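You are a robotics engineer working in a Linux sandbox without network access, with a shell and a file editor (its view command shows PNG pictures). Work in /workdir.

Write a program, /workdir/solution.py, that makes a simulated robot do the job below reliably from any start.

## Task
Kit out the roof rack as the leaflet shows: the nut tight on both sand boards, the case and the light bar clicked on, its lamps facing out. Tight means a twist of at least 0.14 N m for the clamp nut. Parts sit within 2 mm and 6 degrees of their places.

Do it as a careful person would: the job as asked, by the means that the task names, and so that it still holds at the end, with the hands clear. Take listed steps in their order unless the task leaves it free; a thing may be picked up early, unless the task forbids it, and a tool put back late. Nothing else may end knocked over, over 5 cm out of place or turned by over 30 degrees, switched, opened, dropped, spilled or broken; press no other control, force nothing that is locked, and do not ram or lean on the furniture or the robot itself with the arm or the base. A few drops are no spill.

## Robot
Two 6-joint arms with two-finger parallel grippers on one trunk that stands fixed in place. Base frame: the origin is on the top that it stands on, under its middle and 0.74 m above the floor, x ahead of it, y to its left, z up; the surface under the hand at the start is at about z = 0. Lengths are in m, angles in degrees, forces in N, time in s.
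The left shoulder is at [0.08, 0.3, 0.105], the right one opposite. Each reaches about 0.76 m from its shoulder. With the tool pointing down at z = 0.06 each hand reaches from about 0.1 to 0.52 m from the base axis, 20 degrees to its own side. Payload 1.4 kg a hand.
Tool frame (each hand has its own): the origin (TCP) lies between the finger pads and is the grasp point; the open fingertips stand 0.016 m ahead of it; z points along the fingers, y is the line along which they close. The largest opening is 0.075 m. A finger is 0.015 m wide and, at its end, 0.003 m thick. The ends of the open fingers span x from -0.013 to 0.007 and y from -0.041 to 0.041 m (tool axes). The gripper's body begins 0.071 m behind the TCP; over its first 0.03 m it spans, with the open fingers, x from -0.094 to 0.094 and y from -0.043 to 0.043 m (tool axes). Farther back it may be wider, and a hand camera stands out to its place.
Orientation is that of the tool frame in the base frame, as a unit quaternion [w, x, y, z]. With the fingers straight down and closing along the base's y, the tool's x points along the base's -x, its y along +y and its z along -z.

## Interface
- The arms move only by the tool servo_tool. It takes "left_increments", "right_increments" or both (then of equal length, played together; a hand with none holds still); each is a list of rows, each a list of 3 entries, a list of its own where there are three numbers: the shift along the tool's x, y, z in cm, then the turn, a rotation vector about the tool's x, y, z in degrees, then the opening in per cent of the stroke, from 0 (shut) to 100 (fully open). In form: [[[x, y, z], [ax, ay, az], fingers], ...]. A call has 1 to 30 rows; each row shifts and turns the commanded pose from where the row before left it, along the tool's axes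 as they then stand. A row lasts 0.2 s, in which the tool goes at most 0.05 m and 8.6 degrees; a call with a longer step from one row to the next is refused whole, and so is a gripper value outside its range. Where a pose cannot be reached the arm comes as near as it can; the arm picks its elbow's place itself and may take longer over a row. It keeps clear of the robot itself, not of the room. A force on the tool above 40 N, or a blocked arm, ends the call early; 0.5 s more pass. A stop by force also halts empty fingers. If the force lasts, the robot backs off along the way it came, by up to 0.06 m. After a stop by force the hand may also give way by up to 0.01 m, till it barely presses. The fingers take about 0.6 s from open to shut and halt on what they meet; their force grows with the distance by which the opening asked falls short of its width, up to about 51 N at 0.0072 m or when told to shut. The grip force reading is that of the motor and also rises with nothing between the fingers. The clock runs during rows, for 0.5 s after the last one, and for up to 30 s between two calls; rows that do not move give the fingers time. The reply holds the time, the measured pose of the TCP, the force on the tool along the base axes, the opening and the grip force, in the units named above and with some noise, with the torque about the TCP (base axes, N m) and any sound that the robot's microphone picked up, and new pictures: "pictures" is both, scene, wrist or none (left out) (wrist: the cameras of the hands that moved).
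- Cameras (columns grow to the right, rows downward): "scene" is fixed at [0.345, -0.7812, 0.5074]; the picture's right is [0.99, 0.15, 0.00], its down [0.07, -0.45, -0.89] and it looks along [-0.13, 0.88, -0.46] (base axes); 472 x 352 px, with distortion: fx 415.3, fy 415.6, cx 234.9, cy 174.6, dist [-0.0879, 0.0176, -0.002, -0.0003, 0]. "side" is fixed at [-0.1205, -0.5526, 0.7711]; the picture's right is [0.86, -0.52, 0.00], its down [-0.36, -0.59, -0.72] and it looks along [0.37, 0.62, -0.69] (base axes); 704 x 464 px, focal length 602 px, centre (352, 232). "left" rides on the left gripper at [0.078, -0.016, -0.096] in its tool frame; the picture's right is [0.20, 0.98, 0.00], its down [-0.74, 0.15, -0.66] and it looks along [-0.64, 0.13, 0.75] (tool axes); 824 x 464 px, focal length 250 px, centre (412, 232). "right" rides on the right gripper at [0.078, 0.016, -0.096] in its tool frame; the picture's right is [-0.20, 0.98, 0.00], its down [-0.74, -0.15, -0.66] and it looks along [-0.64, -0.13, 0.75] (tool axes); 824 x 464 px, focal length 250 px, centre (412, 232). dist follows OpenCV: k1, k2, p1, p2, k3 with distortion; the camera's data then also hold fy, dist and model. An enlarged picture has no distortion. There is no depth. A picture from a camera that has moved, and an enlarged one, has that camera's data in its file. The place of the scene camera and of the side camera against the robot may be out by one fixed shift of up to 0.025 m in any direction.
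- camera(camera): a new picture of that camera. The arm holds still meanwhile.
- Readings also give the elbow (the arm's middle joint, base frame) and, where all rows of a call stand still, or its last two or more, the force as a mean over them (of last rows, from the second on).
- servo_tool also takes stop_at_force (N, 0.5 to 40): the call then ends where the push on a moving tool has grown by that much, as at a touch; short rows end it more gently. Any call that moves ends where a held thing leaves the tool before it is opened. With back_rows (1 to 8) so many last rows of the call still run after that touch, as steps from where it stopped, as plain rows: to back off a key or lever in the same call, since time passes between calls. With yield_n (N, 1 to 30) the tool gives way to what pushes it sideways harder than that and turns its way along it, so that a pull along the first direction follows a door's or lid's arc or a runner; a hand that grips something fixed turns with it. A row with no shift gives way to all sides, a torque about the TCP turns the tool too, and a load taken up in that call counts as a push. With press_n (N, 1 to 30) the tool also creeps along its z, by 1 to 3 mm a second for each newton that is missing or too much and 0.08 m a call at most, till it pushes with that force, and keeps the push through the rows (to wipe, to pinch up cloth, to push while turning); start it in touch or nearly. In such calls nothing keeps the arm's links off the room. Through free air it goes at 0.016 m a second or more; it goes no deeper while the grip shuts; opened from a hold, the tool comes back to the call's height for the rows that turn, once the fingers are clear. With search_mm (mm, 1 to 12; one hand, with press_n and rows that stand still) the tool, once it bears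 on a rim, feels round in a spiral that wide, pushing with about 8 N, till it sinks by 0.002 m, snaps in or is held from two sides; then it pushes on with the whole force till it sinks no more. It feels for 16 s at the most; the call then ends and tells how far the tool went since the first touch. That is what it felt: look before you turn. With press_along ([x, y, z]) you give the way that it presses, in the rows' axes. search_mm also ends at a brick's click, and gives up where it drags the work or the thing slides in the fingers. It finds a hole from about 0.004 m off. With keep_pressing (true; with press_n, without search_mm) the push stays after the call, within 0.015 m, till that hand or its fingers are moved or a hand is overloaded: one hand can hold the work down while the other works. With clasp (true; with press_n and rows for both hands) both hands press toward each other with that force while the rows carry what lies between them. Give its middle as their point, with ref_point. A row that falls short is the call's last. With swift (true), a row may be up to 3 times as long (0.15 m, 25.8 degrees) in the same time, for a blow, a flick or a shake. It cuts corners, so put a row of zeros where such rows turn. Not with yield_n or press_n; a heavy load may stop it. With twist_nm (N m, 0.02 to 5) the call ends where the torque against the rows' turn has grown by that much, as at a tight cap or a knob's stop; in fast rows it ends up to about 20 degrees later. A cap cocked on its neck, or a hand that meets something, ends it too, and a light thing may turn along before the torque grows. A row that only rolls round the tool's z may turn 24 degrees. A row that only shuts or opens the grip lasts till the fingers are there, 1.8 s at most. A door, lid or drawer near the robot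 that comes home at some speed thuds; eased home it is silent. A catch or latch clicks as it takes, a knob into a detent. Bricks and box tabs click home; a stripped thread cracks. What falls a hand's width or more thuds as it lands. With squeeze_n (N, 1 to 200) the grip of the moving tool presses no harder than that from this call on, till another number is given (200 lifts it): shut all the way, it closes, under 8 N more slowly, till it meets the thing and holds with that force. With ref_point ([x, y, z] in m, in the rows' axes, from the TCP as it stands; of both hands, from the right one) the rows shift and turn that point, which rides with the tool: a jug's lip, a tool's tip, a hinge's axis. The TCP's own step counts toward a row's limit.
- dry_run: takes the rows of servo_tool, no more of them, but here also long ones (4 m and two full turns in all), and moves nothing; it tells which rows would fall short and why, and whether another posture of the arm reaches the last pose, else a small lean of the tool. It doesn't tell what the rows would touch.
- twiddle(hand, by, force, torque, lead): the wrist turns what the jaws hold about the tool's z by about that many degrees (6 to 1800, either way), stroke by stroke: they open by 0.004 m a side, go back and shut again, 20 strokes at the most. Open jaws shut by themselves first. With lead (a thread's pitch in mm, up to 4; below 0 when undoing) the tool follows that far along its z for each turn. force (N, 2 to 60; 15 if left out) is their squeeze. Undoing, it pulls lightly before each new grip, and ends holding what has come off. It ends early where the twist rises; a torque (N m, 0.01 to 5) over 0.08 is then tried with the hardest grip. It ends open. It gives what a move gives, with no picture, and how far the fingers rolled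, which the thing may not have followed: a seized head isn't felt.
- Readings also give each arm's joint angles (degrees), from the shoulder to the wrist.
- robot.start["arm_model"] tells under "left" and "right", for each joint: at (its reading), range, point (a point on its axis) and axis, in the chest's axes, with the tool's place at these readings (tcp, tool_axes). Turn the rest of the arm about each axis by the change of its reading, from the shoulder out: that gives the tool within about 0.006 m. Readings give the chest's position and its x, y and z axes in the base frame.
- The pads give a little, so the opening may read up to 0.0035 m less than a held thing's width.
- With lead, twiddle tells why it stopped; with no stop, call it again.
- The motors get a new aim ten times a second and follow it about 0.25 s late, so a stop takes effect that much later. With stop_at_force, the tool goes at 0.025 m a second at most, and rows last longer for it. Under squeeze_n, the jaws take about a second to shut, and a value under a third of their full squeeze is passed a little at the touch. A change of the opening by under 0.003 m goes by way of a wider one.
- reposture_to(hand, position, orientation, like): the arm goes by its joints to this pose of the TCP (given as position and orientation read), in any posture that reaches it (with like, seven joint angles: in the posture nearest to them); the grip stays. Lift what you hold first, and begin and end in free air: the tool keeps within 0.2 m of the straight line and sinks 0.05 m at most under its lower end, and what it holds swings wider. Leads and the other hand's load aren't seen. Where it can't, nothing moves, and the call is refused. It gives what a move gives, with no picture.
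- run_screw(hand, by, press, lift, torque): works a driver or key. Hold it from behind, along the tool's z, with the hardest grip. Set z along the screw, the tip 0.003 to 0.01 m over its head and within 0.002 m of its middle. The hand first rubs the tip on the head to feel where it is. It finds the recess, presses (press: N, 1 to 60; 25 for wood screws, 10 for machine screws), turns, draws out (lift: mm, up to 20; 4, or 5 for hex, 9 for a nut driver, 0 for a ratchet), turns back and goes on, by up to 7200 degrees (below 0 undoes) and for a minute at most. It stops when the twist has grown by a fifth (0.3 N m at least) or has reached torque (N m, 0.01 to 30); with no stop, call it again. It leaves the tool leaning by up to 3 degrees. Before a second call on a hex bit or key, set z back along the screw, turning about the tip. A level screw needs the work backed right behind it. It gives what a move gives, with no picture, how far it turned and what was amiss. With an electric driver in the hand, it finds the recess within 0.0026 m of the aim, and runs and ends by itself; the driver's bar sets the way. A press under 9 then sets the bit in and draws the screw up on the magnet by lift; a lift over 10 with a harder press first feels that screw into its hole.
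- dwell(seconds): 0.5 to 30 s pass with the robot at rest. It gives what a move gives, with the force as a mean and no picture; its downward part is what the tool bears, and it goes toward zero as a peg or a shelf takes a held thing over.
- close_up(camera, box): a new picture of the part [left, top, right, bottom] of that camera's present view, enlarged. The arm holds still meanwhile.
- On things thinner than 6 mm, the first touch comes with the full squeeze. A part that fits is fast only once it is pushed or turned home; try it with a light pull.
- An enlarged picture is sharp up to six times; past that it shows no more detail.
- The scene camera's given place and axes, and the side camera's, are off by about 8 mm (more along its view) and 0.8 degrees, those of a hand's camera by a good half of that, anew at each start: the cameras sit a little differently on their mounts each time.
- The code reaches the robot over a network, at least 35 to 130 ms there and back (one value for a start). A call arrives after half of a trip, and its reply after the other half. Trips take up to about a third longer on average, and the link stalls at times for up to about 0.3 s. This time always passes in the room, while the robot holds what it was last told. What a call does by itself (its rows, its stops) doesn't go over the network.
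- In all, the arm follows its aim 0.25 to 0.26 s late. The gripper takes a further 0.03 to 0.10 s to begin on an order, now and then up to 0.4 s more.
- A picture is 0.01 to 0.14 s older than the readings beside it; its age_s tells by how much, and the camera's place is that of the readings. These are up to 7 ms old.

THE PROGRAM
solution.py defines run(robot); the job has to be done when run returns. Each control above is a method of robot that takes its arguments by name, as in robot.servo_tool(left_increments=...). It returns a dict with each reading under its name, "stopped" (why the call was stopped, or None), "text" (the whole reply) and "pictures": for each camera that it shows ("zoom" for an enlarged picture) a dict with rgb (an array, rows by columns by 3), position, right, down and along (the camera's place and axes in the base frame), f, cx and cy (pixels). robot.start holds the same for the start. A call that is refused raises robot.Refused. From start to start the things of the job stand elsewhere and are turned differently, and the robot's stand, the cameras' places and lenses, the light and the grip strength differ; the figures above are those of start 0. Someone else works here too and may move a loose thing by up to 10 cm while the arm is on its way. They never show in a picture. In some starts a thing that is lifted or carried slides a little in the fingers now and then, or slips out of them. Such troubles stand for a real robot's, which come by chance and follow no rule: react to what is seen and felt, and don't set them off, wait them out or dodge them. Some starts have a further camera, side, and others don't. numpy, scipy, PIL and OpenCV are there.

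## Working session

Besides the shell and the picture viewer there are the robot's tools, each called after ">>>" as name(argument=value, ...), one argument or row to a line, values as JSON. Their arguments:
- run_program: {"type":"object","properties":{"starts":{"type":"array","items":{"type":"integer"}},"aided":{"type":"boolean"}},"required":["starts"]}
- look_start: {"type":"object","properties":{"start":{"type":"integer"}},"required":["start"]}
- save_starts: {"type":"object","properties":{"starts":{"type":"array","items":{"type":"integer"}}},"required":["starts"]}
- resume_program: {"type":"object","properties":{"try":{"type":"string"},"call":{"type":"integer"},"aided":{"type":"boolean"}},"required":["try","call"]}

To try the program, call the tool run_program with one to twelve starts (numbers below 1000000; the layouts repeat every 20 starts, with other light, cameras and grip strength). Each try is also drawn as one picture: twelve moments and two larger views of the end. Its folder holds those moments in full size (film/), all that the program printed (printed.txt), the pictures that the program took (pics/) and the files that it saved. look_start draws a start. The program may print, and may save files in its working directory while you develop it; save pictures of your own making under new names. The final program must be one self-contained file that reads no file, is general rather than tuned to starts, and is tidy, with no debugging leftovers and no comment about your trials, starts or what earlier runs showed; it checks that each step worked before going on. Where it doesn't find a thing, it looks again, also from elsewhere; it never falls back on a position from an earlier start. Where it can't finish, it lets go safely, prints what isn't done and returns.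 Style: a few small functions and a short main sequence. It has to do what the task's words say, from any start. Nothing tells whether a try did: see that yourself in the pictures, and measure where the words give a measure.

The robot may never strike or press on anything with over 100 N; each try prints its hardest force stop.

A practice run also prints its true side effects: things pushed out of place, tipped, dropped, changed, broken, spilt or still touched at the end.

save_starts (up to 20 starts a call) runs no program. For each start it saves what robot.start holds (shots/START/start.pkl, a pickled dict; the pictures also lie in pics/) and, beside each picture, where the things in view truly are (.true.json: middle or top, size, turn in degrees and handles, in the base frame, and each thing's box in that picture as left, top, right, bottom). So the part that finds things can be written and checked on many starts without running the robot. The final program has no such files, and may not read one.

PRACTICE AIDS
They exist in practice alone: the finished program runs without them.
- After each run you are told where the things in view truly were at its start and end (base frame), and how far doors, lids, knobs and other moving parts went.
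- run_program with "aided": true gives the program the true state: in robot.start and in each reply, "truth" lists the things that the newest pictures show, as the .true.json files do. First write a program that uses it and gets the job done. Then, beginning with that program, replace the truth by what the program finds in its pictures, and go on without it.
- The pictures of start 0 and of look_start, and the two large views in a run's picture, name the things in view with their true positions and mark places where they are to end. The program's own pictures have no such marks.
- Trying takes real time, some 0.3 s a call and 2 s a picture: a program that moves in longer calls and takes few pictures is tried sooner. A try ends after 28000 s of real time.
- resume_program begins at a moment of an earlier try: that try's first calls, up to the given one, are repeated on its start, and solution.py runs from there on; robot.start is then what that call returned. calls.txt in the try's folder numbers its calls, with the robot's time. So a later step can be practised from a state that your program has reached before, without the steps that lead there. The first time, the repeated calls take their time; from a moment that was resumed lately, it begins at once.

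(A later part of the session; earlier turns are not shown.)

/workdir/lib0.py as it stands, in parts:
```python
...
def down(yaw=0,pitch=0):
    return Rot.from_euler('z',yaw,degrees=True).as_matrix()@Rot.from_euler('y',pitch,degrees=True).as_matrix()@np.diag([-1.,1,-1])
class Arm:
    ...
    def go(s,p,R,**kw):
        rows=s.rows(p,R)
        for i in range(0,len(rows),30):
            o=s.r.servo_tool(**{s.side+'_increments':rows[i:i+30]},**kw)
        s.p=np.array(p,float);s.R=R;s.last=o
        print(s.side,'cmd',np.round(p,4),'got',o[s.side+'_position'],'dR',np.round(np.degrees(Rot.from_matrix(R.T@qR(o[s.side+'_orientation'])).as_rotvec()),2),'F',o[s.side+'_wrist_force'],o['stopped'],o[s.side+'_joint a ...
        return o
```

View /workdir/pics/a.png

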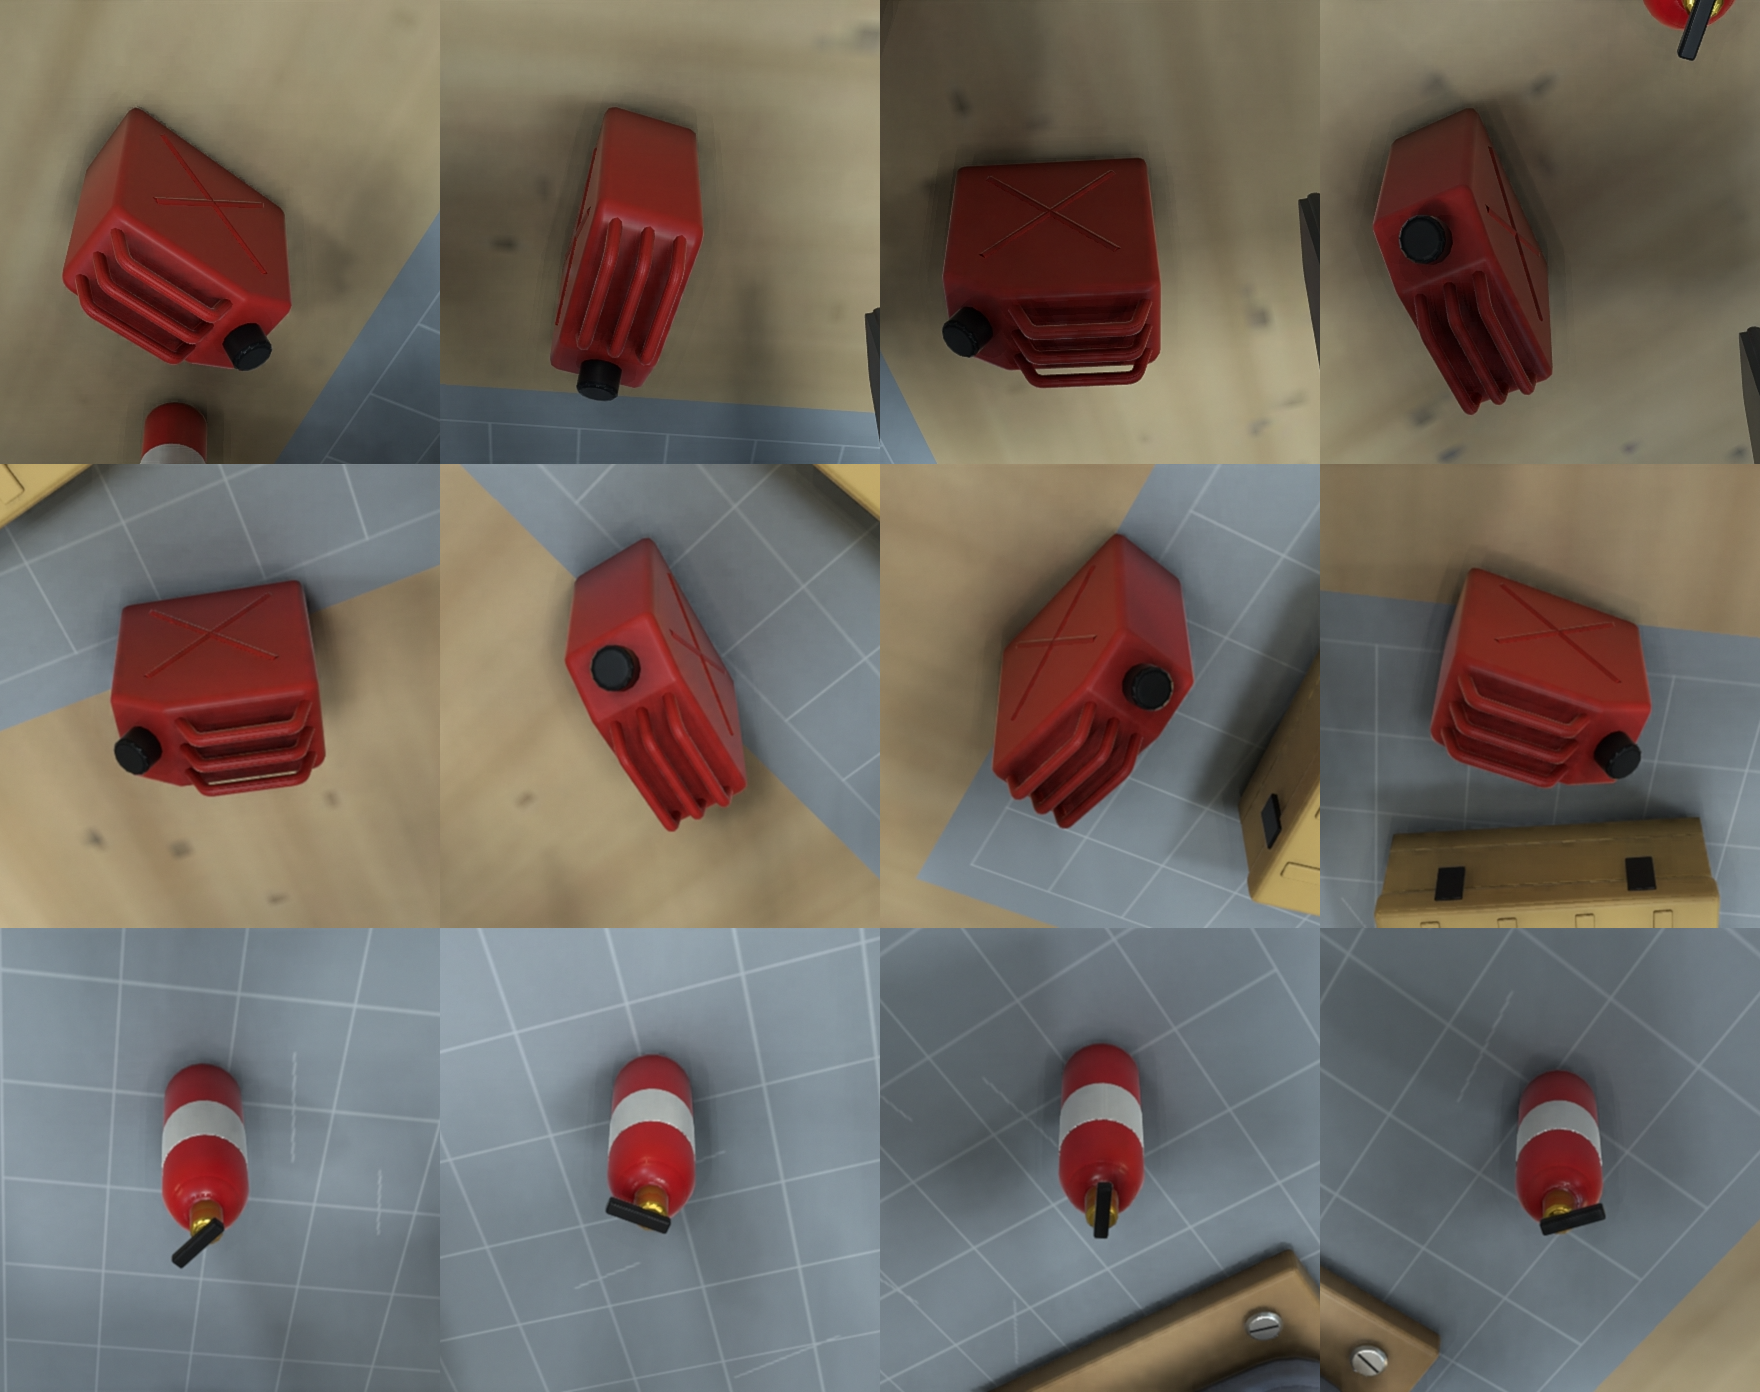

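View /workdir/pics/b.png

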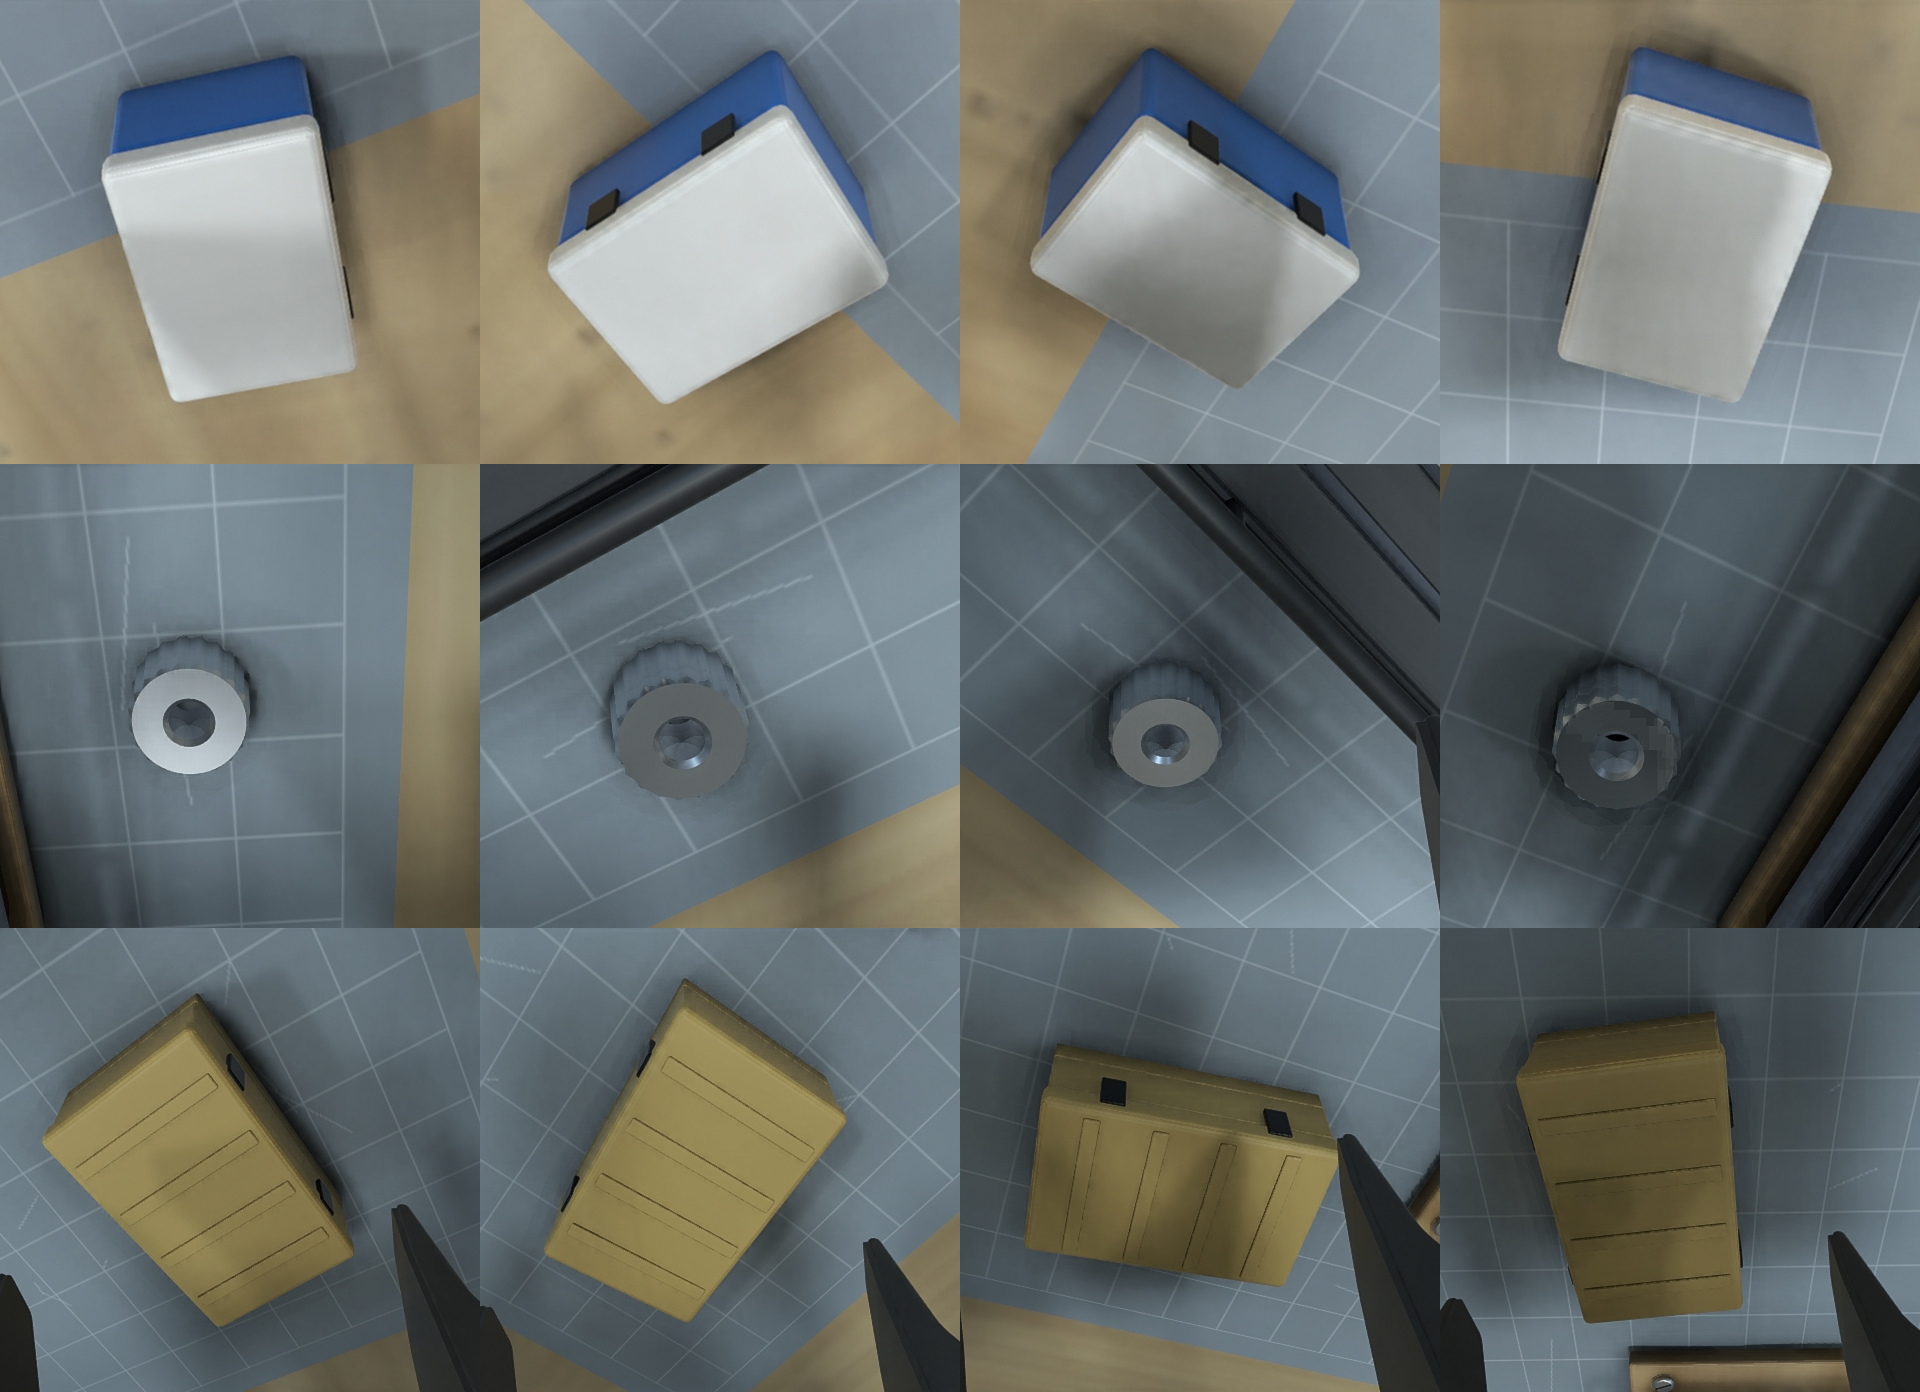

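View /workdir/pics/c.png

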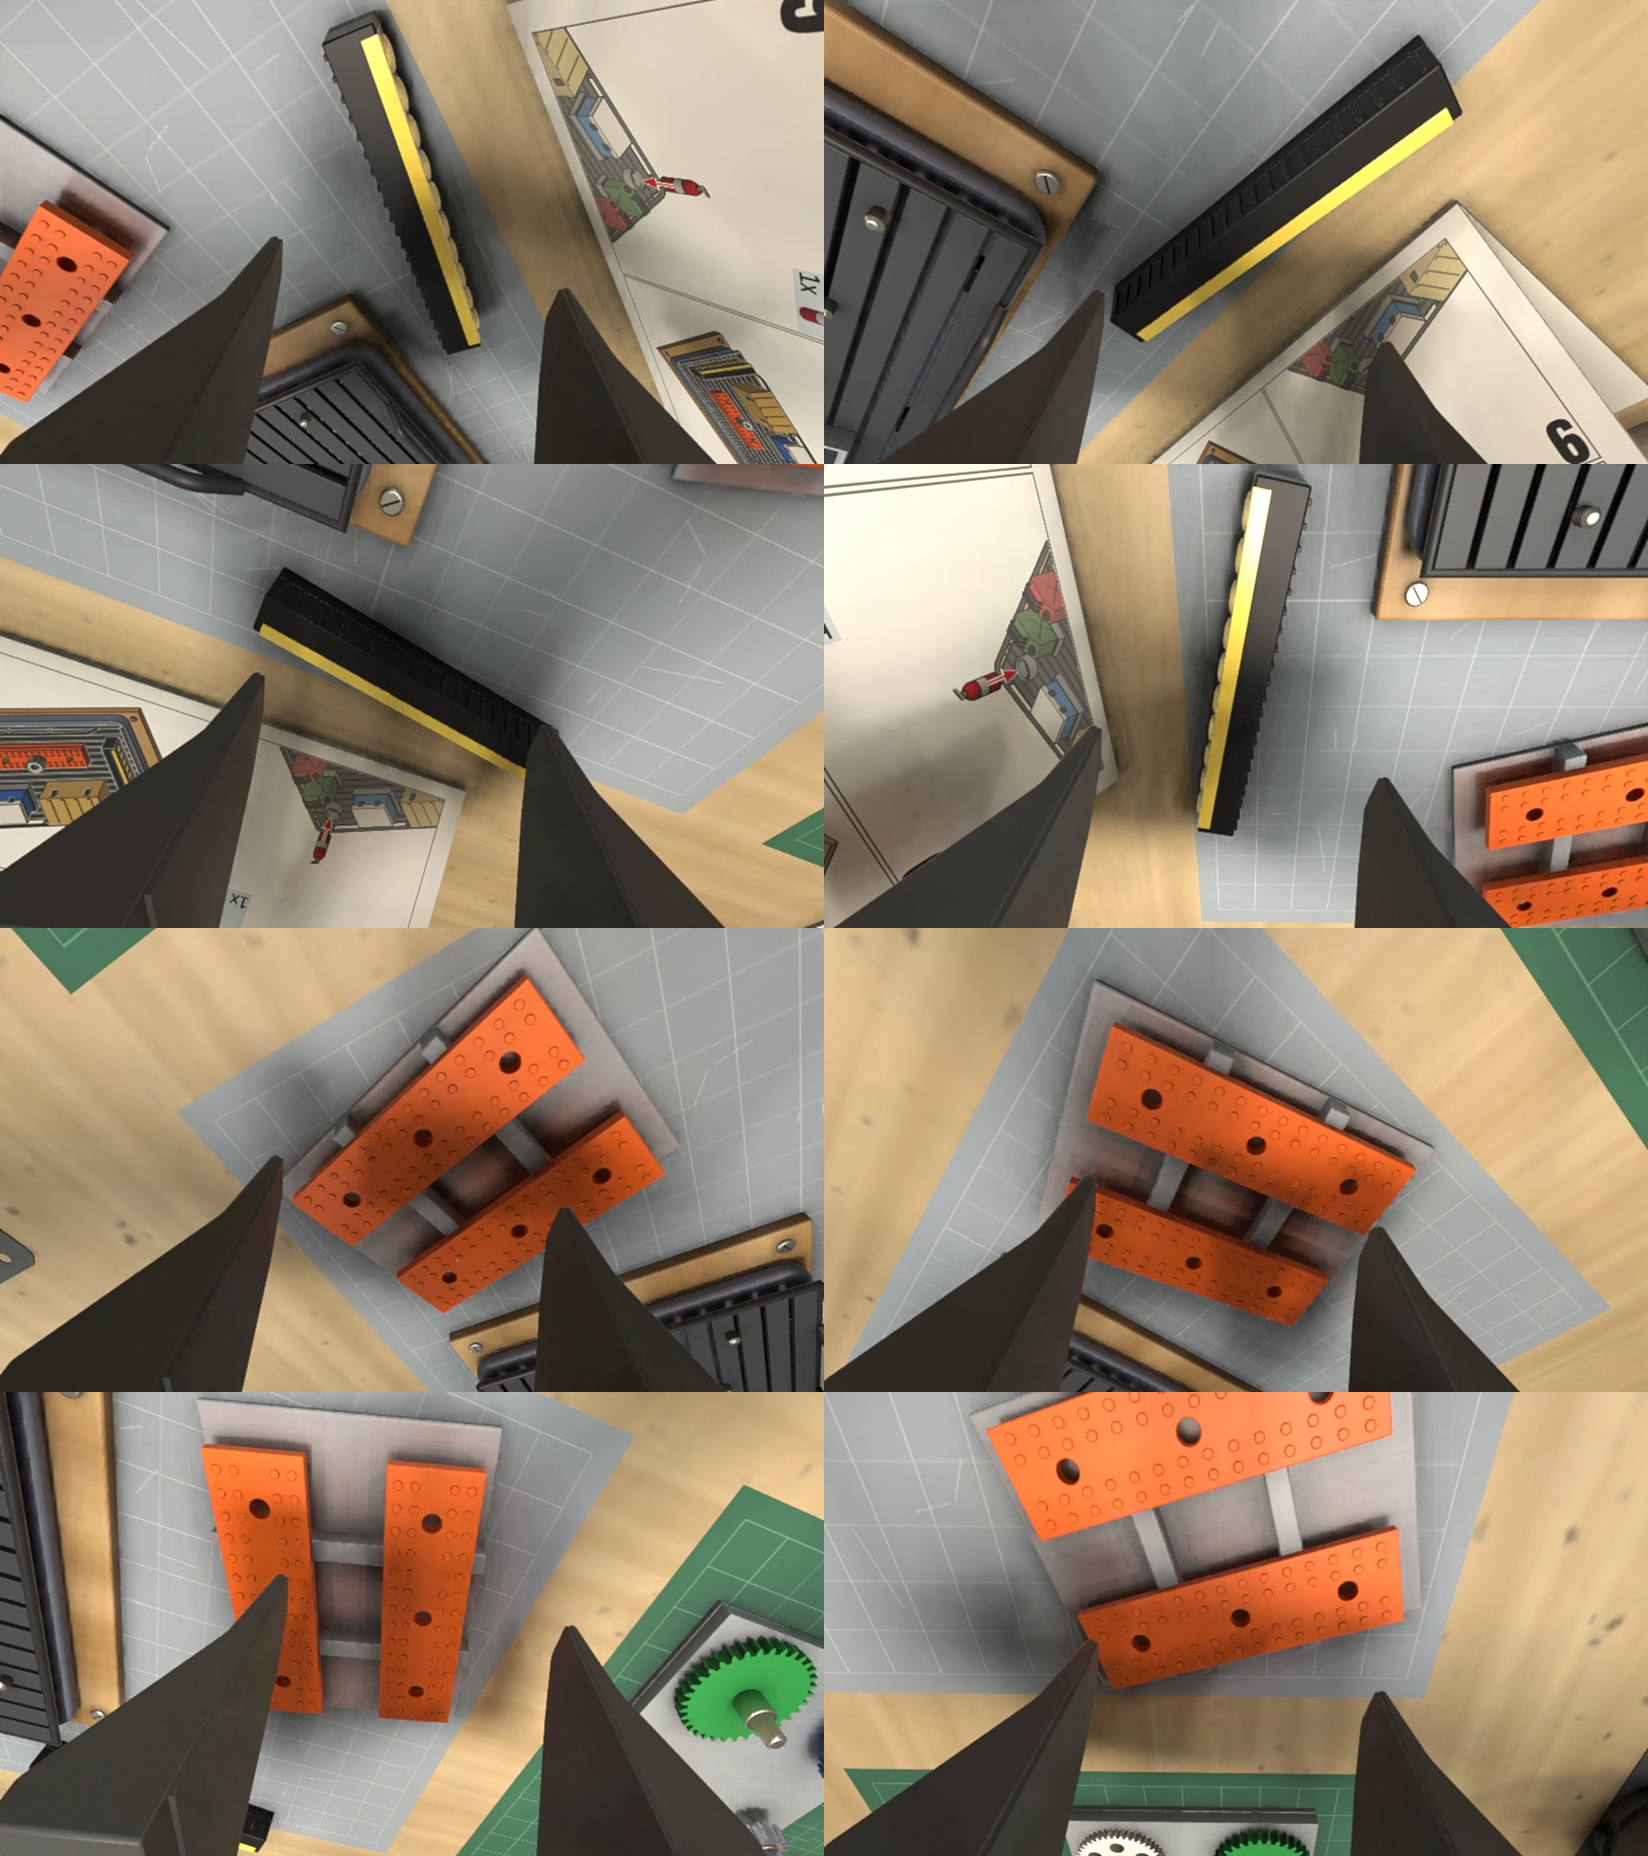

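```bash
cd /workdir
cat kin.py lib0.py | sed 's/^        print(s.side.*$//' > solution.py; cat >> solution.py <<'E'
import pickle,time
def run(robot):
    log=[]
    def rec(tag,o): log.append((tag,o)); return o
    rec('start',robot.start)
    sc=robot.start['pictures']['scene']
    def shot(o):
        p=np.array(o['right_position'])+[0,0,0.025]
        C=np.array([sc['right'],sc['down'],sc['along']])@(p-sc['position']);u=C[:2]/C[2]*sc['f']+[sc['cx'],sc['cy']]
        rec(('scene',o),robot.close_up(camera='scene',box=[u[0]-75,u[1]-56,u[0]+75,u[1]+56]))
    A=Arm(robot,'right')
    for yaw,g in((0,100),(90,100),(90,20),(0,0)):
        A.g=g;A.go([0.33,-0.3,0.13],down(yaw)); o=A.go([0.33,-0.3,0.13],down(yaw)); shot(o)
    for h,sg in(('right',-1),('left',1)):
        A=A if h=='right' else Arm(robot,h)
        A.go([0.22,sg*0.42,0.13],down(sg*-20 if h=='left' else -90))
        for g in(100,60,25,0):
            A.g=g;A.go(A.p,A.R);o=rec(('own',h),A.go(A.p,A.R,pictures='wrist'))
            rec(('ownzoom',h),robot.close_up(camera=h,box=[275,150,549,304]))
    pickle.dump(log,open('log.pkl','wb'))
E
```

```text
(no output)
```

>>> run_program(
  starts=[0],
)

```text
start 0: the program ran to its end; ended at 34 s after 38 calls; force stops 0; side effects: none; picture: runs/008_start0/film.png
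truly, at the start (base frame, m): sand board middle [0.297, 0.311, 0.017], turned -18.0 degrees; sand board middle [0.279, 0.256, 0.017], turned -18.0 degrees; model jerry can middle [0.447, -0.009, 0.024], turned 104.0 degrees; model jerry can middle [0.393, -0.25, 0.024], turned -67.0 degrees; model extinguisher middle [0.501, -0.27, 0.022], turned -62.0 degrees; model cool box middle [0.327, -0.2, 0.016], turned -1.0 degrees; clamp nut middle [0.122, 0.054, 0.006], turned 157.0 degrees; model cargo case middle [0.245, -0.274, 0.015], turned -170.0 degrees; light bar middle [0.457, 0.157, 0.011], turned -169.0 degrees; board rest middle [0.288, 0.283, 0.007], turned -18.0 degrees; spur gear middle [0.351, 0.422, 0.02], turned -90.0 degrees; output gear middle [0.275, 0.422, 0.027], turned -90.0 degrees; gear block middle [0.313, 0.46, 0.006], turned -90.0 degrees; input gear middle [0.351, 0.498, 0.032], turned -90.0 degrees; idler gear middle [0.275, 0.498, 0.027], turned -90.0 degrees; thumb nut middle [0.423, 0.53, 0.006], turned -90.0 degrees
truly, at the end (base frame, m): sand board middle [0.297, 0.311, 0.017], turned -18.0 degrees; sand board middle [0.279, 0.256, 0.017], turned -18.0 degrees; model jerry can middle [0.447, -0.009, 0.024], turned 104.0 degrees; model jerry can middle [0.393, -0.25, 0.024], turned -67.0 degrees; model extinguisher middle [0.501, -0.27, 0.022], turned -62.0 degrees; model cool box middle [0.327, -0.2, 0.016], turned -1.0 degrees; clamp nut middle [0.122, 0.054, 0.006], turned 157.0 degrees; model cargo case middle [0.245, -0.274, 0.015], turned -170.0 degrees; light bar middle [0.457, 0.157, 0.011], turned -169.0 degrees; output gear middle [0.275, 0.422, 0.027], turned -90.0 degrees; idler gear middle [0.275, 0.498, 0.027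], turned -90.0 degrees; gear block middle [0.313, 0.46, 0.006], turned -90.0 degrees; spur gear middle [0.351, 0.422, 0.02], turned -90.0 degrees; input gear middle [0.351, 0.498, 0.032], turned -90.0 degrees; board rest middle [0.288, 0.283, 0.007], turned -18.0 degrees; thumb nut middle [0.423, 0.53, 0.006], turned -90.0 degrees
```

```bash
cd /workdir; cat > t3.py <<'E'
import pickle,numpy as np,cv2
from PIL import Image
L=pickle.load(open('runs/008_start0/log.pkl','rb'))
a=[o['pictures']['zoom']['rgb'] for t,o in L if t[0]=='scene']
g=lambda x:(255*(x/255.)**0.6).astype(np.uint8)
top=np.hstack(a)
b=[o['pictures']['zoom']['rgb'] for t,o in L if t[0]=='ownzoom']
print([o[t[1]+'_width'] for t,o in L if t[0]=='own'])
bot=np.hstack([b[0],b[2]]);bot2=np.hstack([b[3],[o['pictures']['right']['rgb'] for t,o in L if t[0]=='own' and t[1]=='right'][2]])
W=top.shape[1]
pad=lambda x:np.pad(x,((0,0),(0,W-x.shape[1]),(0,0)))
Image.fromarray(g(np.vstack([top,pad(bot),pad(bot2)]))).save('pics/a.png')
E
python3 t3.py
```

```text
[0.0751, 0.0451, 0.0188, 0.0, 0.075, 0.045, 0.019, 0.0001]
```

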